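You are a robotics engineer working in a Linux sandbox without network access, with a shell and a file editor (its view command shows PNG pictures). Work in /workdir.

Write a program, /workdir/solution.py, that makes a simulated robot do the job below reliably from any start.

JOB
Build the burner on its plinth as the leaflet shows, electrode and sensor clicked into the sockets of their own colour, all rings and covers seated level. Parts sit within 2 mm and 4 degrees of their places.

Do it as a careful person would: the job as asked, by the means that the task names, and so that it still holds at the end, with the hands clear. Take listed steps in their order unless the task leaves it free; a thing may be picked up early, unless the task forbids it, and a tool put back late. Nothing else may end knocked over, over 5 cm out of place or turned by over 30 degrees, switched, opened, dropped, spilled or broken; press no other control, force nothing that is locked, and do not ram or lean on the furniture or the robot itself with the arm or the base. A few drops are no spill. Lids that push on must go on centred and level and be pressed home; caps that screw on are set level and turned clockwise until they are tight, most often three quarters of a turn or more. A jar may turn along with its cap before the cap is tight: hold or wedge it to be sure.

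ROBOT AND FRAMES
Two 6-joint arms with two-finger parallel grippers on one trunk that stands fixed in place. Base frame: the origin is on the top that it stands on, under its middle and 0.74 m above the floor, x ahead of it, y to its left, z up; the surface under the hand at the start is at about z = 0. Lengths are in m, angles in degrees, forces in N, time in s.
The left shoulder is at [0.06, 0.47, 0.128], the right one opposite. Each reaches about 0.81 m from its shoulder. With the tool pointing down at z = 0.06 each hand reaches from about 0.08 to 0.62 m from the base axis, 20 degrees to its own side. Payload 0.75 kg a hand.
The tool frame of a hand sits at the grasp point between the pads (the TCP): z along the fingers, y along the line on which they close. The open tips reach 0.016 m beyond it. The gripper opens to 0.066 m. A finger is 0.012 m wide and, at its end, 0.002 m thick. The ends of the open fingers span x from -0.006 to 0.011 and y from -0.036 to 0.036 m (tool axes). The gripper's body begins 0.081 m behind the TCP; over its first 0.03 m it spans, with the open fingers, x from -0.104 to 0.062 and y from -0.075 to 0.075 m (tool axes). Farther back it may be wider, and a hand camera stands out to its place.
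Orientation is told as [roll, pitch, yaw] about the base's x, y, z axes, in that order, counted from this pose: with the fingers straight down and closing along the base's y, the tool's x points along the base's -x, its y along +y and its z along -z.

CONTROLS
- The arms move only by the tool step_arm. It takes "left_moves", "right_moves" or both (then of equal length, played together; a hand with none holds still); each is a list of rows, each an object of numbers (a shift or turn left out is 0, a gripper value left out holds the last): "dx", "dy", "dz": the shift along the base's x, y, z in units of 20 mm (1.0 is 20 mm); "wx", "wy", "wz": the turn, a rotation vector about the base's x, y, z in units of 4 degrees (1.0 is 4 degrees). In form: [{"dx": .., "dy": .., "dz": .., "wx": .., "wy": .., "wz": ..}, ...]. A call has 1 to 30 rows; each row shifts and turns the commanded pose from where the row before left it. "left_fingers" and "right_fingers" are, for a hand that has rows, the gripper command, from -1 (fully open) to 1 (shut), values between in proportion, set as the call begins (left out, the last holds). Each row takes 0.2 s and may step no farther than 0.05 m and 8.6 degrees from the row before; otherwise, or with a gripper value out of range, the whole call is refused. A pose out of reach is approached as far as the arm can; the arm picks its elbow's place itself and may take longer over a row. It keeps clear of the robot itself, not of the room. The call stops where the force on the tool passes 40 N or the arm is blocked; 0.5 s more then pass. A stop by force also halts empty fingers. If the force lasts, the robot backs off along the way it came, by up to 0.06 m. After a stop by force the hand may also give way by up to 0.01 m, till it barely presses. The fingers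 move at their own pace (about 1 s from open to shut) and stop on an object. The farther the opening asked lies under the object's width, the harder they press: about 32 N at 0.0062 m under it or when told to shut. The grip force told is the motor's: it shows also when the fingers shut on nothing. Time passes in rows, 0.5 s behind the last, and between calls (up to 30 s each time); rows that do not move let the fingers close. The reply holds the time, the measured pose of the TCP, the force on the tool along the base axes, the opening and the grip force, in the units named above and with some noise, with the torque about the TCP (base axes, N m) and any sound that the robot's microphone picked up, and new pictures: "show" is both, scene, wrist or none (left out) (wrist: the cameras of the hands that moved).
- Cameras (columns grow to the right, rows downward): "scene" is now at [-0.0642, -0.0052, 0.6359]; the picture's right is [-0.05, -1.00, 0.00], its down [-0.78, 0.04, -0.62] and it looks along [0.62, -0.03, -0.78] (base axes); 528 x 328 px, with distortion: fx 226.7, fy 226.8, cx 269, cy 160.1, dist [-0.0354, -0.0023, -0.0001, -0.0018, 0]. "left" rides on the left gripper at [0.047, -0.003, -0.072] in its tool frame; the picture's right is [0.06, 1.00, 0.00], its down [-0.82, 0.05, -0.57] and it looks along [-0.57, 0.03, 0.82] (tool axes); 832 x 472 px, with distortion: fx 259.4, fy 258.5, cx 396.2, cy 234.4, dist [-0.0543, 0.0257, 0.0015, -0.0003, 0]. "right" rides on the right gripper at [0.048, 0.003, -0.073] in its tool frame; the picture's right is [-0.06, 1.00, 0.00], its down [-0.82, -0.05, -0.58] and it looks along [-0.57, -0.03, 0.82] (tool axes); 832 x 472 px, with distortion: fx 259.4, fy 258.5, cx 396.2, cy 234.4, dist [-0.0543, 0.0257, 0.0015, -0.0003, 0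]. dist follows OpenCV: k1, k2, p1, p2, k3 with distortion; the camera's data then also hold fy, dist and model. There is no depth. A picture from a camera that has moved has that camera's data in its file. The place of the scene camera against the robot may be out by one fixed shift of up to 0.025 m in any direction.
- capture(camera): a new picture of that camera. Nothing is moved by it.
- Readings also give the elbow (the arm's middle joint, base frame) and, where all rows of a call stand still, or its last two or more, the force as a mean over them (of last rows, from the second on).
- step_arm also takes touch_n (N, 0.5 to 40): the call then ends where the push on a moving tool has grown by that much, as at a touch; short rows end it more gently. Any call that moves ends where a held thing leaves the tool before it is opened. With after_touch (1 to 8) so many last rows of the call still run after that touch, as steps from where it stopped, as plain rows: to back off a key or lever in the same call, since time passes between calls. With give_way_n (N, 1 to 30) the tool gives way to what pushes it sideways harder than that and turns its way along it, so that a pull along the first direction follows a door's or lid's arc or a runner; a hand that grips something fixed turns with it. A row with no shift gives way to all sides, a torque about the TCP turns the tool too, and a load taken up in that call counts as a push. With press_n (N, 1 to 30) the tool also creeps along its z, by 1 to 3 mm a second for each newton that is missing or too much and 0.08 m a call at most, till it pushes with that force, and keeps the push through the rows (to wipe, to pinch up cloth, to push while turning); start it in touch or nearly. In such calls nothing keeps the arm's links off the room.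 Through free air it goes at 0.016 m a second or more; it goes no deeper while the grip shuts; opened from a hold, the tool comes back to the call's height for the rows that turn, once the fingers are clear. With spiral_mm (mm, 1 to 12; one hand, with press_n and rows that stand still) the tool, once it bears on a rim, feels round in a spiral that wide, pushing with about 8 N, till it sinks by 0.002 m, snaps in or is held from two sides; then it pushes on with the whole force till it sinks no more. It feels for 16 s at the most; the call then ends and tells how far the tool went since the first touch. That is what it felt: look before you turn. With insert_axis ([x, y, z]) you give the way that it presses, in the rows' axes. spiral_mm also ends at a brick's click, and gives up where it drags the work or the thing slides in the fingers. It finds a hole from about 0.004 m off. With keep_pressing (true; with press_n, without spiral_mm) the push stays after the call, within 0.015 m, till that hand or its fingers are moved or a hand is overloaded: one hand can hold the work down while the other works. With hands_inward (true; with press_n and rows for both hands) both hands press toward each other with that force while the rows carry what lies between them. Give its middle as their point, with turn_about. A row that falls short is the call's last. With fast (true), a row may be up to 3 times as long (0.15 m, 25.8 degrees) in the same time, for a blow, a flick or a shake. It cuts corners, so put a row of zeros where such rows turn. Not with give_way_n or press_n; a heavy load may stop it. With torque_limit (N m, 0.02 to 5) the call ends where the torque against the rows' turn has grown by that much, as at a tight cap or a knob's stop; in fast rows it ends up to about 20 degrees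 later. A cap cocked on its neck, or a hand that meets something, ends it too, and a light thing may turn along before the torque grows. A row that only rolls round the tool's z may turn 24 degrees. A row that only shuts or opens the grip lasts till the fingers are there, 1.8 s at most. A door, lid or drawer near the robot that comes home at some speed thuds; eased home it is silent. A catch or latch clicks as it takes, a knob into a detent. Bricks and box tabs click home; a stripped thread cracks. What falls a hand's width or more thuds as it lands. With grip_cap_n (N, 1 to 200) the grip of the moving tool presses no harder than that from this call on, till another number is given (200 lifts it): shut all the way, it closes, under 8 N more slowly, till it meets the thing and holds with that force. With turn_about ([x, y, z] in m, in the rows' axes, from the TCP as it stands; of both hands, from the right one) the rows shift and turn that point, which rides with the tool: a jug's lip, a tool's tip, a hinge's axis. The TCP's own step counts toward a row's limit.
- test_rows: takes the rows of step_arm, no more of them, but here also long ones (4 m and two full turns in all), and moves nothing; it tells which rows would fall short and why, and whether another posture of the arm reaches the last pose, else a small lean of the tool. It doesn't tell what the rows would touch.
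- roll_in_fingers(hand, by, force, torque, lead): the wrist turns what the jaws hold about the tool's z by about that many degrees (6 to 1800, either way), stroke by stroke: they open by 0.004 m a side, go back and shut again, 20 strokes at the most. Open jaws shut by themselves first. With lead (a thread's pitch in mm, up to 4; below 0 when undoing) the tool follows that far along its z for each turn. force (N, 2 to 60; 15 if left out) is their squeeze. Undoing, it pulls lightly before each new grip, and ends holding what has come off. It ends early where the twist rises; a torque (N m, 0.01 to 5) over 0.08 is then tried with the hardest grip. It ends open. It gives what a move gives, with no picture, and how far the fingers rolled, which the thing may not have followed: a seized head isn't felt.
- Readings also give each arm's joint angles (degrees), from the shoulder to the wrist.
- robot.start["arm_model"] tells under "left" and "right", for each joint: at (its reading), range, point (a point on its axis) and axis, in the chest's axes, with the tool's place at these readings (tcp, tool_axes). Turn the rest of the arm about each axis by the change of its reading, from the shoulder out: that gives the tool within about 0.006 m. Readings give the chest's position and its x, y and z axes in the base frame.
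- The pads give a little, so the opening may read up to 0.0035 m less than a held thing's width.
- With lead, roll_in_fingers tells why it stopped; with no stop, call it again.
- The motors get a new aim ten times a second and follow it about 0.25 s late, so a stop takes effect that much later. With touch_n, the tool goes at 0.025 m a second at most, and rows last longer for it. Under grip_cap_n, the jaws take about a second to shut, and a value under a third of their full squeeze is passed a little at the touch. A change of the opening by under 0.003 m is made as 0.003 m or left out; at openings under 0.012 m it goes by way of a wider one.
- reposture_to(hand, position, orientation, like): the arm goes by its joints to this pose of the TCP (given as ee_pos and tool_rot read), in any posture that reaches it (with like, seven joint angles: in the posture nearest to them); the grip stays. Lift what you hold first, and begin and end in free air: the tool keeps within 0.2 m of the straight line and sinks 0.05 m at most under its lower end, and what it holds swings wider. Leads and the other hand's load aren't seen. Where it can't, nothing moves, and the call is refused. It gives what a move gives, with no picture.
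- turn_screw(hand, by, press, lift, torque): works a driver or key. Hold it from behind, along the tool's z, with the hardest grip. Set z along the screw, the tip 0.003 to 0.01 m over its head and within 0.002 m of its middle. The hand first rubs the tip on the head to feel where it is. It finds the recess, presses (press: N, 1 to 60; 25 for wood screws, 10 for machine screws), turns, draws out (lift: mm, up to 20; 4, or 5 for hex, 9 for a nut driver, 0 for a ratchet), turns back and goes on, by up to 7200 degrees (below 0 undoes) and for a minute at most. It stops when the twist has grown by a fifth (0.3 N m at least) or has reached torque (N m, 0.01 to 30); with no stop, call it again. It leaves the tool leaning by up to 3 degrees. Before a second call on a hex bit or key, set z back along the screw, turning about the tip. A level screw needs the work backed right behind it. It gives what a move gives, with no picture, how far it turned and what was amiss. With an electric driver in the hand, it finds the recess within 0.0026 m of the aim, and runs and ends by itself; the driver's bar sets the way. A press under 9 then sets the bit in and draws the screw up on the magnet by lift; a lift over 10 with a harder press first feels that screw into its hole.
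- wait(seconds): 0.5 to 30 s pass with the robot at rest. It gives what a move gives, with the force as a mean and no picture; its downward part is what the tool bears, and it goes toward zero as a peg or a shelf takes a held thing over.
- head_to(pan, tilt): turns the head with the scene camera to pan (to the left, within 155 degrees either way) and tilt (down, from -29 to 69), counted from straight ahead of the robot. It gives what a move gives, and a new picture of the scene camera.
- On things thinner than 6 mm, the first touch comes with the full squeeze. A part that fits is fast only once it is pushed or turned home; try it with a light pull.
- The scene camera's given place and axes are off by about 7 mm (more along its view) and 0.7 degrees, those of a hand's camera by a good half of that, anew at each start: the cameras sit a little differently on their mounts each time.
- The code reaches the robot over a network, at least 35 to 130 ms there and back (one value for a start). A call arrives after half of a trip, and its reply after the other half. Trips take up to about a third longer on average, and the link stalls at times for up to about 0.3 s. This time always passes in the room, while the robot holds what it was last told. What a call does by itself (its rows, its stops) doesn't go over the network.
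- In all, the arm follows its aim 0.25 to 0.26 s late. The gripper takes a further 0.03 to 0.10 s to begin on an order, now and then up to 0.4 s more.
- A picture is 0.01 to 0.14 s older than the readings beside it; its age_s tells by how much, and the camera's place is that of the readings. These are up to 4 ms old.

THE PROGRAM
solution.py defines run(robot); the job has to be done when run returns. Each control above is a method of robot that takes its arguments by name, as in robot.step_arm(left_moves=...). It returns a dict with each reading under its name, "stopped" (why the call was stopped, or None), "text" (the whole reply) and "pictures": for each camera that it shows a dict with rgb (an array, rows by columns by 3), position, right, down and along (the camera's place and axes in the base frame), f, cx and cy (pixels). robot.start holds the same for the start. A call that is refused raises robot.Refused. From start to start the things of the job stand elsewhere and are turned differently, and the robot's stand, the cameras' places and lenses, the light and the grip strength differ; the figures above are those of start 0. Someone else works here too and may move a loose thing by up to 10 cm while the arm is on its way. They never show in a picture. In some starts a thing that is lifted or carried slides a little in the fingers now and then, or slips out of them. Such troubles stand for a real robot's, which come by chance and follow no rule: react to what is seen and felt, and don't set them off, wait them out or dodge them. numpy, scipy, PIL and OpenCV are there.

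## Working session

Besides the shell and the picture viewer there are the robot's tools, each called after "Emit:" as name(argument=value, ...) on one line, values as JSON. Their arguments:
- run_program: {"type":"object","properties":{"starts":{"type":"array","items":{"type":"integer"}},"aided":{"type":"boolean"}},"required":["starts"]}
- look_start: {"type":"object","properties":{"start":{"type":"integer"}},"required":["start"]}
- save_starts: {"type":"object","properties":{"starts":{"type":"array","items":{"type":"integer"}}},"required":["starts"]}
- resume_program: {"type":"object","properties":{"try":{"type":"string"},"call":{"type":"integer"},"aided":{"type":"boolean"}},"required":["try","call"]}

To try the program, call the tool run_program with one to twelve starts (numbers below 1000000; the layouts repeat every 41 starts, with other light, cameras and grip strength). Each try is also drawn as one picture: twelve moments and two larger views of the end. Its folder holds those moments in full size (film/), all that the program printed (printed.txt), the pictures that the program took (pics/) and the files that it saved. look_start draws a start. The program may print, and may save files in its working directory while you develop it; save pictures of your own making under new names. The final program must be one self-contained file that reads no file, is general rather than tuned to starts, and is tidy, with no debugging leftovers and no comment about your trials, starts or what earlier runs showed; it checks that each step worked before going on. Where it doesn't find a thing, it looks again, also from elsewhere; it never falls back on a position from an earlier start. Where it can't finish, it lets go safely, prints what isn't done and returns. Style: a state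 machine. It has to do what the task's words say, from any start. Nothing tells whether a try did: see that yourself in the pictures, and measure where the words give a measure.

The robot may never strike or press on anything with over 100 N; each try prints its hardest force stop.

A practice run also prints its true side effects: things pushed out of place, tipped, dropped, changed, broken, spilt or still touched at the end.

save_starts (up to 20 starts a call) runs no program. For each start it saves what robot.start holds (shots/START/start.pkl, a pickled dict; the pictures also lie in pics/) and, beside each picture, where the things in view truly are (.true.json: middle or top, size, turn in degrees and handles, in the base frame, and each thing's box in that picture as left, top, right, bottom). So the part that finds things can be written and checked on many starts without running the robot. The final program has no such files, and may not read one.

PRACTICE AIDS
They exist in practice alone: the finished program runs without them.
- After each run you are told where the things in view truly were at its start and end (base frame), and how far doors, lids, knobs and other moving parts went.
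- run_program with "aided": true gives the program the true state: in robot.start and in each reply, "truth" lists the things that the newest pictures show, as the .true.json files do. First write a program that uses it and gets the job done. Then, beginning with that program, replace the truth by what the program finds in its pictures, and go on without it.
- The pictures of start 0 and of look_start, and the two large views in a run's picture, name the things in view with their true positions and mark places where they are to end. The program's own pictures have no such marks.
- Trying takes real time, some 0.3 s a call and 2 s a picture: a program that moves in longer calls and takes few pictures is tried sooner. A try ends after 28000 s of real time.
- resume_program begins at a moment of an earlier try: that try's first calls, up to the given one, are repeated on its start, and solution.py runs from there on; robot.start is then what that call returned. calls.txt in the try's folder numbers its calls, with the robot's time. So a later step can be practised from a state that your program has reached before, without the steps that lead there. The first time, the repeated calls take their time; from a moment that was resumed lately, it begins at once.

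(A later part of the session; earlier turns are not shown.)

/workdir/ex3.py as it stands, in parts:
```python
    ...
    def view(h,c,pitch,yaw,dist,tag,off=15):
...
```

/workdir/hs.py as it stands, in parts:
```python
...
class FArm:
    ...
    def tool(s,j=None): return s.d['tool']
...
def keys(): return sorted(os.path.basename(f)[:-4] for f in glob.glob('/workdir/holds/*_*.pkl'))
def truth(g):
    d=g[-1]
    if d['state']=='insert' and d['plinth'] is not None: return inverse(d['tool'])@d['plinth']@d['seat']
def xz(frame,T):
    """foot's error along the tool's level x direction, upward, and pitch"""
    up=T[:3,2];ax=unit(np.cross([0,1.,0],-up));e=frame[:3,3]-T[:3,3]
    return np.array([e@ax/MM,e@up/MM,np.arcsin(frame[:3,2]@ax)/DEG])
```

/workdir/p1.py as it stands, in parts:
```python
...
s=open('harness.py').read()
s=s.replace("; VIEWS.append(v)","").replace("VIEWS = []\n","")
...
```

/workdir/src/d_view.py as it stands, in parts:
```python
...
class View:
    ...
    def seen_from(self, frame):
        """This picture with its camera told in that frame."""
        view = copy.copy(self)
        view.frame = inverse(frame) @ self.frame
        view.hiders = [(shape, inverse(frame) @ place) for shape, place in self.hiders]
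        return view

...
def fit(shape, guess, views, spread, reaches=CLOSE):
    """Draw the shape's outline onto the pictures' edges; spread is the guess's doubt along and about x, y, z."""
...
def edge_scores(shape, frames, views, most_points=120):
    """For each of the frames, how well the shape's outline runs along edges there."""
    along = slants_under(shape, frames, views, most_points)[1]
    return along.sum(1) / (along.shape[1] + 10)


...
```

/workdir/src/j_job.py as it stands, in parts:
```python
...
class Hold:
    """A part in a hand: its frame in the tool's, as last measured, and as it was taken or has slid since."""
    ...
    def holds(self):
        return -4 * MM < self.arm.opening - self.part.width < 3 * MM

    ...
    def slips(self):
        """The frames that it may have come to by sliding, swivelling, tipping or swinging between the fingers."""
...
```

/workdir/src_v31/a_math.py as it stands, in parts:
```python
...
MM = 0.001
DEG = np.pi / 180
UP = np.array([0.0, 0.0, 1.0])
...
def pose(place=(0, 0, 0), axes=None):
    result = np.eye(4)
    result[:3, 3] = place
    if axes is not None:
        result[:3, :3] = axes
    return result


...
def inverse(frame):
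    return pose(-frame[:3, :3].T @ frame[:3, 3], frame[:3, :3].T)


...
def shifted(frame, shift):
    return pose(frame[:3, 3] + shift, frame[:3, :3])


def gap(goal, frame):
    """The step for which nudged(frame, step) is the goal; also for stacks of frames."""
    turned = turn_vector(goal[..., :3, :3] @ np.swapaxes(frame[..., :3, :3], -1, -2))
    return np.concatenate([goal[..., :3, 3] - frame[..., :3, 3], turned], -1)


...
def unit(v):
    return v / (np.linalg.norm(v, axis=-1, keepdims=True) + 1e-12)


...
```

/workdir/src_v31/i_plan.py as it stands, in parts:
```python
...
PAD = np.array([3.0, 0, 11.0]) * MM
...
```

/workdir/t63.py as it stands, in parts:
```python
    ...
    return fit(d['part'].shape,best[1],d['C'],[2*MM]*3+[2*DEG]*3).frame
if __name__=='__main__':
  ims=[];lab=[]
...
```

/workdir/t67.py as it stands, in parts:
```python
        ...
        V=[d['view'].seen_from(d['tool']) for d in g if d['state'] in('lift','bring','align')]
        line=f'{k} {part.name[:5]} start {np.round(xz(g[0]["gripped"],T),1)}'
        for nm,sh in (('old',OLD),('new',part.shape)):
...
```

```bash
cd /workdir && cat dv.py; echo -----; cat harness.py; echo ----; cat ex17.py; echo ----; cat ds.py; cat nt.sh
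```

```text
# development helpers on top of the solution's sources
import glob,pickle,json,sys,time,os
def trace(*a): pass
def trace_tint(s,t): s.tint=np.round(t,2)
FOUND=[]
def trace_search(p,s): FOUND.append((p,s))
def trace_draw(*a): pass
def trace_(*a): pass
def trace_view(v): pass
def trace_keep(*a): pass
def trace_spots(f):
    global SPOTS;SPOTS=f
for f in sorted(glob.glob('/workdir/src/*.py')): exec(compile(open(f).read(),f,'exec'))
from lg import load,pics,tile,crop
np.set_printoptions(precision=2,suppress=True,linewidth=170)
def toolT(s,h): return pose(s[h+'_ee_pos'],Rotation.from_euler('xyz',s[h+'_tool_rot'],degrees=True).as_matrix()@FINGERS_DOWN)
def draw(view,items,centre,w,h,sc,gam=.7,rot=True):
    u,v=view.pixels(np.array(centre,float)) if len(centre)==3 else centre
    im=np.ascontiguousarray((255*(crop(view.image,u,v,w,h,sc,False).clip(0,255)/255)**gam).astype(np.uint8))
    for shape,frame in items:
        for a in view.pixels(carry(frame,view.outline(shape,frame)[0])):
            cv2.circle(im,(int((a[0]-u+w/2)*sc*16),int((a[1]-v+h/2)*sc*16)),13,(0,255,255),-1,cv2.LINE_AA,4)
    return im[::-1,::-1] if rot else im
def fmt(g): return str(np.round(g[:3]/MM,1))+str(np.round(g[3:]/DEG,2))
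def truth0(i):
    T={}
    for f in glob.glob(f'/workdir/shots/{i}/pics/*.true.json'):
        for t in json.load(open(f))['things']: T[t['name']]=t
    return T
class Fake:
    def __init__(s,L): s.start=L[0][2]
def views_of(L,arms,first=0,last=10**6):
    V=[]
    for i,(n,k,o) in enumerate(L):
        if n=='step_arm' and o.get('pictures') and first<=i<=last:
            for c,p in o['pictures'].items():
                a=[a for a in arms if a.side==c][0];a.read(o);v=View(p);v.arm,v.joints,v.opening,v.call=a,a.joints,a.opening,i;a.place(v);V.append(v)
    return V
from lg import ld
def bench(run,st,first=0,last=10**6):
    L=ld(run,st);b=Bench(Fake(L))
    f=f'/workdir/runs/{run:03d}_start{st}/cal.pkl'
    c,b.plinth=pickle.load(open(f if os.path.exists(f) else f'/workdir/cal/{run}_{st}.pkl','rb'))
    for a,x in zip(b.arms,c): a.set_errors(x[0]);a.mount=x[1]
    return b,views_of(L,b.arms,first,last),L
-----


# ================================================================ development harness
import os, pickle, time, traceback, glob
np.set_printoptions(precision=3, suppress=True, linewidth=200)
LOG = []
NOTES = None
def fmt(g): return str(np.round(g[:3] / MM, 1)) + str(np.round(g[3:] / DEG, 2))
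def trace(*a):
    clock = next((o['clock'] for _, _, o in LOG[::-1] if 'clock' in o), 0)
    print(len(LOG) - 1, clock, *a, file=NOTES, flush=True)
def trace_view(v): v.call = len(LOG) - 1
def trace_tint(s, t): s.tint = np.round(t, 2)
def trace_keep(b): pickle.dump(([(a.errors, a.mount) for a in b.arms], b.plinth), open('cal.pkl', 'wb'))
def trace_search(*a): pass
def trace_(*a): pass
DRAWN = []
def trace_draw(views, shape, frame, at=None):
    for v in views:
        if not hasattr(v, 'call'): continue
        pts = v.pixels(carry(frame, v.outline(shape, frame)[0]))
        centre = carry(frame, UP * shape.height / 2 if at is None else at)
        size = 0.03 if at is not None else max(shape.radius * 1.25, shape.height * 0.7)
        DRAWN.append((v.call, v.arm.side, np.float32(pts), v.pixels(centre), size * 259 / np.linalg.norm(centre - v.frame[:3, 3])))
class Recorder:
    def __init__(s, robot, past=()):
        s.robot = robot; s.past = list(past)
        s.start = s.past.pop(0)[2] if s.past else robot.start
        s.Refused = robot.Refused if robot else RuntimeError
        LOG.append(('start', {}, s.start))
    def __getattr__(s, name):
        def call(**k):
            if s.past:
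                n, k0, o = s.past.pop(0)
                assert n == name, ('replay differs', len(LOG), n, name)
            elif s.robot is None: raise KeyboardInterrupt
            else: o = getattr(s.robot, name)(**k); o['wall'] = time.time()
            LOG.append((name, k, dict(o, pictures={c: {x: y for x, y in p.items() if x != 'rgb'} for c, p in (o.get('pictures') or {}).items()})))
            return o
        return call
real_run = run
def run(robot):
    global NOTES
    NOTES = open('notes.txt', 'w')
    try: real_run(Recorder(robot))
    except Exception: trace(traceback.format_exc()); print(traceback.format_exc()[-600:])
    finally: pickle.dump(LOG, open('log.pkl', 'wb')); pickle.dump(DRAWN, open('drawn.pkl', 'wb'))
----
# practice: each pin and the tube is let fall once, somewhere on its way
def run(robot):
    job = Job(robot)
    rng = np.random.default_rng(int(abs(robot.start['left_ee_pos'][0] + robot.start['right_ee_pos'][1]) * 1e4))
    dropped = set()
    real_lift, real_choose = job.lift, job.choose
    def lift():
        part, arm = job.part, job.arm
        if part.name in dropped: return real_lift()
        dropped.add(part.name)
        start = arm.tool()
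        up = job.table.travel_height() - part.frame[2, 3]
        if rng.random() < 0.6:
            arm.glide(shifted(start, UP * up * rng.uniform(0.3, 1)), 6 * MM)
        else:
            arm.glide(shifted(start, UP * up), 6 * MM)
            way = (job.bench.plinth[:3, 3] - start[:3, 3]) * (1, 1, 0) * rng.uniform(0.1, 0.9)
            arm.swing(shifted(arm.tool(), way))
        trace('DROP', part.name, job.hold.place()[:3, 3])
        arm.grip(WIDEST)
        job.hold.check()
    def choose():
        return job.finish if job.table.parts[2].placed else real_choose()
    job.lift, job.choose = lift, choose
    job.run()
----
# dropped parts dataset (run 32)
from dv import *
def drops(st,run=32):
    N=open(f'/workdir/runs/{run:03d}_start{st}/notes.txt').read().split('\n');S=[];out=[];a=None;cur=None
    for l in N:
        if not l[:1].isdigit(): continue
        c=int(l.split()[0])
        if '== survey' in l: a=c
        if 'find plinth' in l: S.append((a or 0,c))
        if 'TRUTH' in l and '{' in l: cur=dict(T=eval(l[l.index('{'):]),new=S[-1],old=S[-2],name=' '.join(l.split()[3:5]))
        if 'CLOSE' in l: cur['c0']=c
        if 'DONE' in l: cur['close']=(cur['c0']+1,c);out.append(cur)
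    return out
def dataset(starts=(71,74,75,76,77,78,79,81,82),names=None):
    for st in starts:
        D=drops(st);b,V,L=bench(32,st)
        O=[v for v in V if v.call<=D[0]['old'][1]][-8:];b.views=[v for v in V if v.call<O[0].call]
        t=Table(b);t.assign_sockets();t.find_plinth(O);t.find_fixtures(O)
        for d in D:
            if names and not any(n in d['name'] for n in names): continue
            sel=lambda r:[v for v in V if r[0]<=v.call<=r[1]]
            d.update(st=st,table=t,first=O,O=sel(d['old'])[-8:],N=sel(d['new']),C=sel(d['close']),p=np.array(d['T']['centre']),part=[p for p in t.parts if p.name==d['name']][0])
            yield d
#!/bin/bash
# nt.sh run start first last [regex]
awk -v a=$3 -v b=$4 '$1+0>=a && $1+0<=b && $0 !~ /^ /' runs/$(printf %03d $1)_start$2/notes.txt | grep -E "${5:-.}" | grep -vE "${6:-^$}" | sed -E 's/ +/ /g; s/\[ /[/g; s/ \]/]/g' | cut -c1-${W:-210}
```

```bash
cd /workdir && cat > t70.py <<'E'
import glob,re,numpy as np,sys
for f in sorted(glob.glob('runs/0*_start*/notes.txt')):
    rn=int(f[5:8])
    if rn not in (25,27,31): continue
    state=None
    for l in open(f):
        if '==' in l: state=' '.join(l.split()[3:])
        if ' hold ' in l and 'slid' in l:
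            a,b=l.split('slid');num=lambda s:[float(x) for x in re.findall(r'-?\d+\.?\d*',s)]
            A,B=num(a),num(b)
            if B[0]>A[2]+0.08: print(f[5:-10],int(A[0]),state,A[2],B[0],B[1:4],B[4:7])
E
python3 t70.py > /tmp/t70.txt; wc -l /tmp/t70.txt; awk '{print $4,$5,$3}' /tmp/t70.txt | sort | uniq -c; grep -v -E "spark|flame" /tmp/t70.txt
```

```text
136 /tmp/t70.txt
      8 black cover align
      5 black cover bring
      5 black cover insert
      1 black ring align
      4 black ring bring
      3 black ring insert
      1 brass crown align
      1 brass crown insert
      3 brass ring align
      7 brass ring bring
      5 brass ring insert
     26 brass ring lift
      4 flame sensor align
      1 flame sensor bring
      5 flame sensor insert
      6 flame sensor lift
      1 mixing tube align
      3 mixing tube bring
      7 mixing tube insert
      3 mixing tube lift
      1 mixing tube withdraw
      9 spark electrode align
      1 spark electrode bring
      7 spark electrode insert
      6 spark electrode lift
      3 spark electrode withdraw
      2 spoked head bring
      6 spoked head insert
      2 spoked head lift
025_start102 556 withdraw mixing tube 0.23 0.32 [2.3, 0.1, -5.7] [0.14, 5.34, -0.27]
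025_start102 689 lift brass ring 0.22 0.32 [0.8, -0.8, 1.8] [1.3, 0.41, -0.03]
025_start41 244 insert mixing tube 0.53 0.63 [-0.9, 0.0, 1.4] [-0.1, -0.68, 0.02]
025_start41 326 lift brass ring 0.31 0.49 [-0.1, 0.1, 2.3] [-1.47, 0.43, 0.0]
025_start41 397 insert black ring 0.26 0.35 [-0.1, -0.3, 0.9] [0.02, -1.26, 0.0]
025_start42 326 lift brass ring 0.23 0.37 [-0.6, -0.8, 1.2] [1.48, -0.8, 0.09]
025_start43 231 lift mixing tube 0.22 0.65 [-1.7, -0.1, -1.4] [0.18, -0.13, -0.06]
025_start43 330 align brass ring 0.22 0.4 [1.3, -1.0, 0.6] [1.72, -0.03, -1.99]
025_start43 460 bring black cover 0.5 0.59 [-0.1, -0.0, -1.8] [0.0, -0.1, -0.0]
025_start44 325 lift brass ring 0.29 0.45 [-0.7, -0.7, 1.4] [2.47, -2.0, 0.04]
025_start46 369 lift brass ring 0.26 0.43 [0.1, -0.2, 1.1] [1.29, -0.68, -0.01]
025_start47 228 lift mixing tube 0.54 0.63 [-1.6, -0.0, 1.3] [-0.05, -0.24, 0.02]
025_start47 280 bring spoked head 0.44 0.56 [1.1, -0.3, -0.6] [-0.28, -0.84, -5.29]
025_start47 319 lift brass ring 0.3 0.46 [-0.8, -0.8, 1.4] [1.73, -0.73, 0.05]
025_start47 472 align black cover 0.49 0.62 [0.0, 0.1, -1.9] [0.2, 0.14, -0.04]
025_start48 377 lift brass ring 0.25 0.45 [-0.2, -0.7, 1.6] [1.51, -0.28, 0.02]
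025_start48 380 bring brass ring 0.16 0.34 [0.2, -1.3, 4.8] [2.06, 2.45, 0.2]
025_start48 573 bring black cover 0.33 0.7 [0.6, 0.0, 4.1] [0.08, -0.4, -0.01]
025_start48 586 insert black cover 0.48 0.58 [-1.8, -0.1, 3.2] [-0.12, -6.05, 0.0]
025_start50 278 bring spoked head 0.36 0.47 [1.1, -0.2, 0.1] [-0.22, -0.9, -4.27]
025_start50 354 align brass ring 0.24 0.38 [-0.2, -0.9, 0.3] [1.11, -0.71, -0.01]
025_start50 509 align black cover 0.33 0.48 [0.8, -0.2, -2.2] [-0.16, -0.61, 0.02]
025_start51 237 bring mixing tube 0.18 0.54 [0.3, 0.0, 7.1] [-0.06, -0.67, 0.01]
025_start51 342 lift brass ring 0.27 0.55 [0.1, 0.4, 2.0] [-1.86, -0.33, -0.01]
025_start51 345 bring brass ring 0.18 0.45 [0.9, 0.8, 6.4] [-3.18, 0.39, 0.11]
025_start51 543 bring black cover 0.37 0.49 [1.3, 0.1, -1.8] [0.09, 2.9, -0.01]
025_start53 253 insert mixing tube 0.52 0.62 [-0.8, -0.0, 0.8] [-0.03, -0.76, 0.01]
025_start53 332 lift brass ring 0.26 0.55 [0.8, 0.3, 1.5] [-1.58, 0.01, 0.03]
025_start53 353 insert brass ring 0.31 0.45 [0.1, 0.1, 0.8] [-1.1, -0.54, 0.01]
025_start61 309 lift mixing tube 0.19 0.36 [1.7, -0.4, -3.0] [-0.1, 2.73, 0.17]
025_start61 317 align mixing tube 0.36 0.45 [1.1, 0.1, -1.8] [0.0, -1.16, -0.0]
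025_start61 325 insert mixing tube 0.13 0.31 [-2.7, 0.1, 3.5] [0.05, -2.35, -0.09]
025_start61 343 insert mixing tube 0.23 0.53 [0.0, -0.0, -1.3] [0.02, 3.63, -0.04]
025_start61 440 bring brass ring 0.29 0.46 [-0.0, -0.6, 1.7] [1.88, -0.56, 0.06]
025_start61 486 bring black ring 0.22 0.49 [0.8, -0.6, 3.1] [1.45, 0.29, -0.11]
027_start184 277 bring mixing tube 0.43 0.52 [-0.2, -0.0, 0.8] [0.07, 0.63, -0.12]
027_start184 422 bring brass ring 0.28 0.44 [0.9, -0.8, -0.3] [2.67, -2.34, -1.89]
027_start184 445 insert brass ring 0.36 0.48 [-0.3, -0.0, 1.3] [-1.16, 0.61, -0.03]
027_start225 419 insert brass ring 0.21 0.35 [0.9, -0.3, 0.4] [-0.25, 6.84, -0.06]
027_start55 365 lift brass ring 0.27 0.46 [0.6, -1.0, 0.4] [1.1, -0.33, -0.04]
027_start55 413 align brass ring 0.37 0.48 [0.2, -0.2, 0.7] [1.0, -0.15, -0.32]
027_start55 584 align black cover 0.42 0.57 [-2.6, -0.0, 1.4] [0.04, -5.12, -0.0]
027_start55 595 align black cover 0.52 0.61 [0.6, -0.0, -1.0] [0.02, 2.73, -0.0]
027_start58 318 lift brass ring 0.26 0.45 [0.6, 0.6, 1.9] [-1.66, -1.24, 1.91]
027_start58 321 bring brass ring 0.13 0.4 [-0.6, 1.0, 5.1] [-2.74, 0.76, -0.17]
027_start62 335 lift brass ring 0.24 0.43 [-0.7, -0.6, 1.4] [1.64, -2.03, 0.06]
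027_start62 338 bring brass ring 0.3 0.4 [0.1, 0.0, 0.9] [0.22, 0.19, 0.01]
027_start62 494 align black cover 0.56 0.66 [-1.0, -0.0, -1.9] [0.18, -0.91, -0.02]
027_start64 294 insert spoked head 0.4 0.5 [0.8, -0.2, -2.1] [-0.76, -0.35, -2.15]
027_start66 355 lift brass ring 0.29 0.53 [0.1, 0.5, 1.7] [-1.98, -0.02, 0.0]
027_start66 507 bring black cover 0.38 0.48 [0.1, -0.1, 2.7] [-0.21, -1.25, -0.01]
027_start67 336 lift brass ring 0.19 0.46 [-0.7, -0.8, 2.2] [2.35, -0.52, 0.08]
027_start67 354 insert brass ring 0.31 0.4 [-0.1, -0.3, 0.8] [0.83, 0.72, 0.05]
027_start68 323 lift brass ring 0.24 0.39 [-1.1, -0.1, 1.5] [0.99, -2.07, 0.03]
027_start68 326 bring brass ring 0.3 0.41 [-0.1, -0.5, -0.1] [0.54, 0.26, 0.03]
027_start70 296 lift spoked head 0.31 0.6 [1.2, -0.2, 0.4] [-0.21, -0.7, -5.23]
027_start70 405 bring black ring 0.09 0.45 [0.3, -1.0, 9.2] [3.35, -2.65, -0.13]
031_start85 322 lift brass ring 0.17 0.47 [-0.4, -0.9, 2.3] [1.85, -0.08, -0.01]
031_start85 380 align black ring 0.33 0.42 [0.7, 0.4, -1.0] [-0.45, -0.23, 2.04]
031_start85 492 insert black cover 0.39 0.5 [-1.8, -0.0, 1.4] [0.08, -5.17, -0.01]
031_start85 527 align black cover 0.48 0.64 [-0.0, 0.1, -2.0] [-0.37, 2.09, 0.09]
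031_start86 377 insert spoked head 0.23 0.48 [1.5, -0.1, -1.9] [0.11, 0.25, -2.99]
031_start86 405 lift brass ring 0.26 0.49 [-0.5, 0.3, 0.8] [-1.54, -0.92, 0.0]
031_start86 465 insert black ring 0.29 0.46 [0.4, -0.5, 0.8] [0.8, 0.08, -0.08]
031_start87 311 insert spoked head 0.38 0.54 [0.8, 0.2, -2.1] [-1.84, -0.12, -0.96]
031_start87 340 lift brass ring 0.23 0.48 [0.1, -0.9, 2.4] [2.26, 0.11, -0.04]
031_start88 353 lift brass ring 0.23 0.46 [0.4, -0.8, 2.2] [2.18, -0.54, -0.03]
031_start89 318 insert spoked head 0.2 0.57 [2.8, 0.6, -2.8] [-4.01, 9.8, -3.57]
031_start89 329 insert spoked head 0.19 0.55 [-1.8, -0.5, 3.1] [2.56, -9.59, 0.34]
031_start89 386 lift brass ring 0.35 0.44 [-0.3, -0.6, 0.9] [0.99, -0.44, 0.01]
031_start89 509 insert brass crown 0.17 0.59 [-4.2, -0.0, -1.9] [0.18, -5.71, -0.01]
031_start90 291 lift spoked head 0.29 0.53 [0.9, -0.1, -2.1] [-0.13, 0.09, -1.02]
031_start90 352 lift brass ring 0.31 0.48 [-0.7, 0.4, 1.2] [-1.72, -0.84, -0.01]
031_start90 596 align black cover 0.43 0.61 [-1.4, -0.1, -0.7] [0.06, -2.19, -0.01]
031_start91 250 insert mixing tube 0.56 0.66 [-1.8, 0.0, 1.4] [0.06, -2.28, -0.01]
031_start91 330 lift brass ring 0.23 0.48 [1.0, -1.2, 2.8] [3.0, -0.0, -1.9]
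031_start91 389 insert black ring 0.3 0.46 [0.8, -0.6, 0.3] [1.15, 0.37, -2.12]
031_start91 429 align brass crown 0.22 0.59 [-1.5, -0.1, -1.7] [-0.15, 0.25, 0.0]
031_start91 495 insert black cover 0.49 0.71 [-0.6, 0.0, -1.0] [0.15, -2.82, -0.01]
031_start92 247 insert mixing tube 0.53 0.7 [-0.7, 0.0, 0.3] [-0.1, -0.25, 0.02]
031_start92 299 insert spoked head 0.3 0.52 [1.0, -0.1, -1.6] [-0.36, -0.04, -0.79]
031_start92 327 lift brass ring 0.18 0.52 [0.1, 0.7, 3.7] [-3.14, -0.5, -0.01]
031_start93 266 insert mixing tube 0.59 0.67 [-1.8, 0.0, 0.2] [0.07, -2.13, -0.01]
031_start93 373 insert brass ring 0.23 0.43 [-0.2, 0.1, -2.1] [-0.9, -0.96, 0.01]
031_start94 236 bring mixing tube 0.21 0.59 [1.0, -0.0, 3.9] [-0.01, -0.39, 0.0]
031_start94 330 lift brass ring 0.24 0.42 [1.1, -0.8, 1.8] [1.26, 1.04, -1.98]
031_start94 379 bring black ring 0.22 0.44 [0.8, 0.8, 2.5] [-2.13, -1.3, 0.15]
031_start95 329 lift brass ring 0.29 0.46 [-0.5, 0.8, 0.8] [-1.93, -0.83, -0.06]
031_start96 327 lift brass ring 0.31 0.45 [0.6, -0.8, 0.8] [1.07, -0.79, -0.32]
031_start96 377 bring black ring 0.31 0.49 [1.0, 0.7, 0.8] [-1.85, -0.56, 0.14]
031_start96 470 bring black cover 0.35 0.46 [-2.0, -0.2, 1.8] [-0.1, -5.92, -0.01]
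031_start96 476 align black cover 0.46 0.58 [1.7, 0.1, -2.7] [0.03, 5.55, 0.0]
031_start96 482 insert black cover 0.27 0.46 [0.5, -0.0, -6.0] [0.03, -3.4, 0.0]
031_start96 499 insert black cover 0.38 0.54 [-2.1, 0.0, 7.7] [-0.09, -6.63, -0.01]
```

```bash
cd /workdir && grep -E "spark|flame" /tmp/t70.txt | sed 's/_start/:/; s/spark //; s/flame //'
```

```text
025:102 106 align electrode 0.27 0.38 [-1.1, -0.1, -0.9] [0.23, -0.36, -0.02]
025:41 150 lift sensor 0.27 0.41 [-0.8, 0.0, 0.1] [-0.08, 1.98, 0.01]
025:43 92 lift electrode 0.24 0.52 [-1.5, -0.0, -1.7] [0.19, -2.68, -0.04]
025:44 91 lift electrode 0.24 0.47 [0.4, -0.0, -4.1] [0.03, -0.26, -0.0]
025:44 160 lift sensor 0.27 0.44 [-1.6, -0.2, 2.2] [-0.36, 3.38, 0.05]
025:47 99 align electrode 0.33 0.51 [-0.3, -0.1, -1.9] [-0.05, -0.43, 0.0]
025:47 162 align sensor 0.43 0.52 [-0.4, 0.1, 3.0] [-0.17, 3.13, 0.02]
025:53 100 align electrode 0.34 0.46 [-1.7, -0.0, 0.5] [-0.06, -0.28, 0.01]
025:53 172 align sensor 0.27 0.37 [-1.1, -0.0, -0.8] [-0.05, -0.24, 0.0]
027:184 151 lift sensor 0.21 0.49 [-1.2, -0.0, -0.9] [-0.01, 0.13, 0.0]
027:57 91 lift electrode 0.35 0.47 [-1.1, -0.0, -0.8] [-0.18, -2.37, 0.03]
027:57 158 bring sensor 0.28 0.43 [-1.5, 0.0, 2.2] [-0.11, 3.23, 0.02]
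027:58 157 align sensor 0.29 0.5 [0.6, 0.1, -3.1] [0.0, 0.63, -0.0]
027:66 129 withdraw electrode 0.2 0.42 [4.0, 0.1, -3.5] [0.08, 8.49, -0.01]
027:66 192 lift sensor 0.24 0.43 [0.5, -0.1, -2.2] [-0.15, 2.55, 0.02]
027:68 91 lift electrode 0.16 0.44 [-1.5, -0.1, -2.0] [0.08, -0.34, -0.01]
031:85 162 lift sensor 0.23 0.41 [0.5, 0.0, -2.2] [0.07, 2.69, -0.01]
031:86 100 bring electrode 0.26 0.44 [-2.7, -0.2, 3.2] [-0.49, 1.02, 0.05]
031:86 135 insert electrode 0.21 0.38 [2.3, 0.1, -2.2] [0.28, 6.27, -0.05]
031:86 138 withdraw electrode 0.24 0.42 [-1.2, -0.1, 0.1] [-0.55, -3.04, 0.11]
031:86 143 align electrode 0.39 0.52 [4.8, -0.0, 0.3] [-0.02, 12.61, 0.0]
031:86 170 withdraw electrode 0.29 0.42 [-1.7, -0.0, 2.3] [-0.31, 0.04, 0.08]
031:86 175 align electrode 0.31 0.41 [5.8, 0.2, -1.5] [-0.59, 15.54, 0.25]
031:86 253 insert sensor 0.32 0.48 [-0.5, 0.0, -3.0] [0.09, -2.6, -0.01]
031:87 91 lift electrode 0.37 0.5 [-1.1, -0.0, -0.9] [-0.07, 0.1, 0.01]
031:87 186 insert sensor 0.26 0.51 [1.8, 0.0, -2.2] [0.09, 5.9, -0.01]
031:88 109 insert electrode 0.27 0.39 [0.2, -0.0, 1.0] [-0.13, 2.71, 0.02]
031:89 108 align electrode 0.36 0.45 [4.8, 0.1, -2.9] [-0.03, 6.01, 0.01]
031:89 111 align electrode 0.27 0.4 [-5.2, -0.0, 1.5] [0.0, -7.43, -0.0]
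031:89 119 insert electrode 0.25 0.46 [3.2, -0.0, 0.5] [-0.12, 6.35, 0.03]
031:90 121 insert electrode 0.26 0.39 [-3.0, -0.0, 1.2] [0.02, -3.28, -0.0]
031:91 160 lift sensor 0.4 0.5 [1.0, -0.0, 0.7] [-0.3, 2.4, 0.04]
031:92 91 lift electrode 0.36 0.47 [-1.1, 0.0, -0.9] [0.19, -0.03, -0.02]
031:93 95 align electrode 0.27 0.5 [-1.1, -0.0, -0.9] [0.05, 0.16, -0.0]
031:93 105 insert electrode 0.24 0.33 [-3.7, -0.0, 2.3] [-0.07, -3.07, 0.01]
031:93 168 insert sensor 0.39 0.51 [5.3, 0.0, -1.6] [0.18, 9.19, -0.03]
031:94 172 align sensor 0.29 0.5 [0.1, 0.1, -0.1] [-0.2, 2.64, 0.03]
031:94 177 insert sensor 0.39 0.5 [3.7, 0.1, -2.6] [-0.02, 2.79, 0.0]
031:95 108 insert electrode 0.37 0.46 [2.8, -0.0, -1.3] [-0.0, 3.02, 0.0]
031:96 104 align electrode 0.31 0.52 [-0.4, -0.0, -2.1] [0.21, -1.88, -0.02]
031:96 109 insert electrode 0.37 0.5 [2.1, -0.0, 1.8] [-0.09, 5.73, 0.01]
031:96 174 insert sensor 0.33 0.56 [0.8, 0.0, -1.1] [0.05, 3.01, -0.01]
```

```bash
cd /workdir && pkill xargs; sleep 1; cp src_v31/b_shape.py src_v31/c_parts.py src_v31/g_part.py src_v31/h_table.py src_v31/j_job.py src/ && diff -rq src src_v31; ps aux | grep dumph | grep -v grep
cat > t71.py <<'E'
from hs import *
import sys
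def cost(hold,frames,W):
    down=-UP@hold.arm.tool()[:3,:3];across=np.cross([0,1.,0],down)
    st=gap(frames@inverse(hold.gripped)@pose(PAD),pose(PAD))
    return W[0]*np.abs(st[...,:3]@across)/MM+W[1]*(-st[...,:3]@down).clip(0)/MM+W[2]*(st[...,:3]@down).clip(0)/MM+W[3]*np.linalg.norm(st[...,3:],axis=-1)/DEG
def measure(h,view,W,margin):
    views,shape=[view.seen_from(h.arm.tool())],h.part.shape
    spread=np.array((0.6,0.6,0.6,2,2,2) if h.part.by_wall else (0.6,0.3,0.6,0.7,2,0.7))*np.repeat((MM,DEG),3)
    seen=fit(shape,h.gripped,views,spread);F=h.slips()
    F=F[np.argsort(cost(h,F,W)*W[4]-edge_scores(shape,F,views))[:8]]
    slid=max((fit(shape,f,views,spread) for f in F),key=lambda s:s.match-cost(h,s.frame,W))
    ad=slid.match-cost(h,slid.frame,W)>seen.match+margin
    if ad: seen,h.gripped=slid,slid.frame
    h.frame=seen.frame;return ad
VAR={'old':((0,0,0,0,0),0.08),'A':((0.03,0.02,0.005,0.01,1),0.06),'B':((0.05,0.04,0.01,0.02,1),0.06),'none':((0,0,0,0,0),9)}
if __name__=='__main__':
    names=sys.argv[1].split(',');R={v:[] for v in VAR}
    for k in keys():
        for part,g in holds(k,names):
            T=truth(g)
            if T is None: continue
            line=f'{k} {part.name[:5]}'
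            for v,(W,m) in VAR.items():
                h=Hold.__new__(Hold);h.part=part;h.frame=h.gripped=g[0]['gripped'];E=[];s=''
                for d in g:
                    h.arm=d['arm'];ad=measure(h,d['view'],W,m);E.append(xz(h.frame,T));s+=d['state'][0].upper() if ad else '.'
                i=max(j for j,d in enumerate(g) if d['state']=='align');R[v].append(np.r_[E[i],E[-1]])
                line+=f' | {v} {s} '+'%.1f %.1f %.0f / %.1f %.1f %.0f'%tuple(R[v][-1])
            print(line,flush=True)
    for v in R: A=np.array(R[v]);print(v,'mean',A.mean(0),'sd',A.std(0),'max',np.abs(A-A.mean(0)).max(0))
E
time timeout 570 python3 t71.py spark
```

```text
Files src/d_view.py and src_v31/d_view.py differ
31_85 spark | old ..... -0.2 1.0 -0 / 0.0 0.9 -0 | A ....I -0.2 1.0 -0 / 2.4 0.9 -4 | B ..... -0.2 1.0 -0 / 0.0 0.9 -0 | none ..... -0.2 1.0 -0 / 0.0 0.9 -0
31_86 spark | old .B...IWA..IWA.. -1.7 -0.5 -15 / -1.6 -0.7 -14 | A .B.........W... -2.0 6.5 7 / -1.8 6.4 6 | B .B............. -3.9 4.5 11 / -4.2 4.7 11 | none ............... -3.4 4.7 12 / -2.7 4.2 10
31_87 spark | old L..... -2.4 -0.5 1 / -2.3 -0.5 1 | A L..... -2.4 -0.5 1 / -2.3 -0.5 1 | B .B.... -2.4 -0.4 1 / -2.3 -0.5 1 | none ...... -1.2 -1.6 0 / -1.4 -1.5 0
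31_88 spark | old .....I -0.4 0.0 0 / 0.3 -1.3 -2 | A .....I -0.4 0.0 0 / -1.8 -1.3 1 | B ...... -0.4 0.0 0 / 0.0 -0.2 -1 | none ...... -0.4 0.0 0 / 0.0 -0.2 -1
31_89 spark | old ..AA.I -0.1 2.2 2 / 3.0 1.0 -5 | A ...... 0.0 0.7 -1 / -0.1 0.6 -0 | B ...... 0.0 0.7 -1 / -0.1 0.6 -0 | none ...... 0.0 0.7 -1 / -0.1 0.6 -0
31_90 spark | old ....I -0.2 0.6 0 / -2.9 -0.5 3 | A ....I -0.2 0.6 0 / -0.8 -0.6 0 | B ....I -0.2 0.6 0 / 0.0 -0.4 -1 | none ..... -0.2 0.6 0 / 0.1 0.5 -0
31_91 spark | old ..... -0.4 -0.6 0 / -0.4 -0.7 1 | A ..... -0.4 -0.6 0 / -0.4 -0.7 1 | B ..... -0.4 -0.6 0 / -0.4 -0.7 1 | none ..... -0.4 -0.6 0 / -0.4 -0.7 1
31_92 spark | old L...... -1.4 0.1 0 / -1.3 0.1 0 | A .B..... -1.4 0.1 0 / -1.4 0.1 0 | B ..A.... -1.4 0.1 0 / -1.4 0.1 0 | none ....... -1.3 -0.4 -1 / -0.5 -0.7 -2
31_93 spark | old ..A..I -1.3 0.3 1 / -5.2 -1.5 4 | A ..A..I -0.7 1.3 2 / 2.3 0.2 -4 | B ..A... -0.7 1.3 2 / -0.6 1.3 2 | none ...... -0.0 -0.8 1 / -0.6 -0.5 -0
31_94 spark | old .....I -2.2 -1.4 0 / -1.3 0.4 1 | A ...... -2.2 -1.4 0 / -2.3 -1.3 0 | B ...... -2.2 -1.4 0 / -2.3 -1.3 0 | none ...... -2.2 -1.4 0 / -2.3 -1.3 0
31_95 spark | old ....I -0.5 0.8 2 / 2.9 1.6 -3 | A ..... -0.5 0.8 2 / -0.0 0.6 0 | B ..... -0.5 0.8 2 / -0.0 0.6 0 | none ..... -0.5 0.8 2 / -0.0 0.6 0
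31_96 spark | old ...AI 0.2 2.0 3 / 2.1 0.0 -3 | A ...A. -0.9 -0.0 1 / -0.9 -0.1 1 | B ...A. -0.9 -0.0 1 / -0.9 -0.1 1 | none ..... 0.1 0.0 -0 / 0.1 0.0 0
old mean [-0.89  0.34 -0.52 -0.57 -0.09 -1.37] sd [0.83 1.02 4.59 2.32 0.9  4.64] max [ 1.47  1.87 14.94  4.65  1.68 13.05]
A mean [-0.94  0.72  1.05 -0.6   0.37  0.23] sd [0.8  1.9  1.83 1.52 1.95 2.38] max [1.42 5.81 5.55 3.02 6.04 5.73]
B mean [-1.1   0.55  1.44 -1.02  0.42  1.24] sd [1.12 1.39 3.08 1.27 1.47 3.04] max [2.81 3.93 9.9  3.17 4.26 9.74]
none mean [-0.82  0.25  1.11 -0.64  0.17  0.76] sd [1.02 1.56 3.2  0.92 1.41 2.93] max [ 2.62  4.44 10.46  2.02  3.99  9.47]
real	1m12.190s
user	0m48.772s
sys	0m1.779s
```

```bash
cd /workdir && cat > t72.py <<'E'
from hs import *
import sys
def level_of(h):
    tool=h.arm.tool();down=-UP@tool[:3,:3];across=unit(np.cross([0,1.,0],down))
    return pose(PAD,np.array([across,[0,1,0],np.cross(across,[0,1,0])]).T)
def measure(h,view,P):
    lv=level_of(h);shape=h.part.shape;views=[view.seen_from(h.arm.tool()@lv)];g=inverse(lv)@h.gripped
    spread=np.array(P['wall'] if h.part.by_wall else P['spread'])*np.repeat((MM,DEG),3)
    W=P['W']
    def cost(F):
        st=gap(F@inverse(g),np.eye(4))
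        return W[0]*np.abs(st[...,0])/MM+W[1]*np.abs(st[...,2])/MM+W[2]*np.linalg.norm(st[...,3:],axis=-1)/DEG
    seen=fit(shape,g,views,spread);F=inverse(lv)@h.slips()
    F=F[np.argsort(cost(F)*P.get('k',1)-edge_scores(shape,F,views))[:8]]
    slid=max((fit(shape,f,views,spread) for f in F),key=lambda s:s.match-cost(s.frame))
    ad=slid.match-cost(slid.frame)>seen.match+P['m']
    if ad: seen,h.gripped=slid,lv@slid.frame
    h.frame=lv@seen.frame;return ad
S0,SW=(0.6,0.3,0.6,0.7,2,0.7),(0.6,0.6,0.6,2,2,2)
VAR={'old':dict(spread=S0,wall=SW,W=(0,0,0),m=0.08),
 'C':dict(spread=(0.3,0.3,1.5,0.7,1,0.7),wall=SW,W=(0.06,0.005,0.02),m=0.06),
 'D':dict(spread=(0.15,0.3,1.5,0.5,0.4,0.5),wall=SW,W=(0.1,0.005,0.03),m=0.06),
 'E':dict(spread=(0.3,0.3,0.6,0.5,0.7,0.5),wall=SW,W=(0.1,0.005,0.03),m=0.08)}
def go(names,VAR,slide,verbose=False,skip=()):
    R={v:[] for v in VAR}
    for k in keys():
        for part,g in holds(k,names):
            T=truth(g)
            if T is None or (k,part.name[:5]) in skip: continue
            line=f'{k} {part.name[:5]}';rng=np.random.default_rng(int(k[3:])+len(part.name));way=rng.uniform(4,9)*MM
            i=max(j for j,d in enumerate(g) if d['state']=='align')
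            for v,P in VAR.items():
                h=Hold.__new__(Hold);h.part=part;h.frame=h.gripped=g[0]['gripped'];E=[];s=''
                for j,d in enumerate(g):
                    h.arm=d['arm']
                    if slide and j==1: h.gripped=shifted(h.gripped,way*UP@d['tool'][:3,:3])
                    ad=measure(h,d['view'],P);E.append(xz(h.frame,T));s+=d['state'][0].upper() if ad else '.'
                R[v].append(np.r_[E[i],E[-1]])
                line+=f' | {v} {s} '+'%.1f %.1f %.0f / %.1f %.1f %.0f'%tuple(R[v][-1])
            if verbose: print(line,flush=True)
    for v in R: A=np.array(R[v]);print(names,slide,v,len(A),'mean',A.mean(0),'sd',A.std(0),'max',np.abs(A-A.mean(0)).max(0),flush=True)
if __name__=='__main__':
    for n in sys.argv[1].split(','):
        for slide in (0,1): go([n],VAR,slide,len(sys.argv)>2,skip=[('31_86','spark')])
E
time timeout 575 python3 t72.py spark,flame
```

```text
['spark'] 0 old 11 mean [-0.7   0.66  1.01  0.34  0.06 -1.27] sd [0.68 1.09 1.07 2.43 0.97 3.15] max [1.49 2.01 1.9  4.34 1.75 7.2 ]
['spark'] 0 C 11 mean [-0.66  0.68  0.91 -0.52  0.34  0.47] sd [0.75 0.7  0.81 1.13 0.7  1.12] max [1.43 1.52 1.75 2.84 1.06 2.6 ]
['spark'] 0 D 11 mean [-0.62  0.57  0.67 -0.61  0.38  0.63] sd [0.7  0.63 0.49 0.72 0.63 0.5 ] max [1.51 1.09 1.04 1.54 1.17 0.95]
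['spark'] 0 E 11 mean [-0.43  0.67  0.65 -0.37  0.58  0.61] sd [0.68 0.83 0.73 0.72 0.84 0.65] max [1.77 1.73 1.66 1.93 1.58 1.52]
['spark'] 1 old 11 mean [-1.11 -0.2   0.32 -0.65 -0.42 -0.41] sd [0.9  1.03 0.71 1.48 0.93 1.42] max [1.55 2.65 1.25 3.22 2.56 3.86]
['spark'] 1 C 11 mean [-0.46  1.1   1.17 -0.52  0.73  0.96] sd [0.67 0.78 0.78 0.65 0.77 0.66] max [1.48 1.77 1.39 1.48 1.59 1.42]
['spark'] 1 D 11 mean [-0.41  0.83  0.69 -0.49  0.53  0.65] sd [0.7  0.66 0.46 0.75 0.65 0.46] max [1.65 1.37 1.   1.6  1.28 0.91]
['spark'] 1 E 11 mean [-0.44  1.1   1.12 -0.4   0.93  1.06] sd [0.7  0.79 0.78 0.74 0.86 0.71] max [1.56 1.82 1.42 1.69 1.74 1.36]
['flame'] 0 old 12 mean [-1.31 -0.49  0.11 -0.56  0.13 -0.35] sd [0.71 0.97 0.58 2.1  1.26 3.  ] max [1.69 1.86 1.23 4.72 1.96 6.97]
['flame'] 0 C 12 mean [-1.2   0.04  0.9  -0.92  0.29  0.45] sd [0.73 1.01 0.85 0.62 0.99 1.55] max [1.51 1.74 2.21 1.27 1.66 4.09]
['flame'] 0 D 12 mean [-1.37  0.29  1.54 -1.26  0.25  1.32] sd [0.53 1.16 0.6  0.62 0.95 0.97] max [1.28 2.07 1.74 1.38 2.12 2.45]
['flame'] 0 E 12 mean [-1.34 -0.11  0.98 -1.02  0.18  0.49] sd [0.64 1.01 0.51 0.56 1.06 1.43] max [1.47 1.93 1.21 0.98 1.78 4.12]
['flame'] 1 old 12 mean [-1.65 -1.31 -0.51 -1.93 -1.    0.12] sd [0.79 1.26 0.97 1.09 1.43 2.9 ] max [2.22 2.75 2.45 3.19 2.56 7.22]
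['flame'] 1 C 12 mean [-1.2   0.1   0.77 -0.99  0.19  0.37] sd [0.58 0.96 0.57 0.51 1.01 1.83] max [1.32 1.87 1.32 0.99 1.7  3.94]
['flame'] 1 D 12 mean [-1.27  0.42  1.3  -1.02  0.31  0.59] sd [0.53 0.86 0.8  0.47 0.92 1.61] max [1.27 2.13 1.93 0.91 2.09 4.19]
['flame'] 1 E 12 mean [-1.12  0.36  1.   -0.97  0.36  0.6 ] sd [0.72 1.02 0.92 0.74 1.02 1.85] max [1.54 1.92 2.24 1.52 1.9  4.41]
real	2m46.258s
user	2m41.453s
sys	0m3.938s
```

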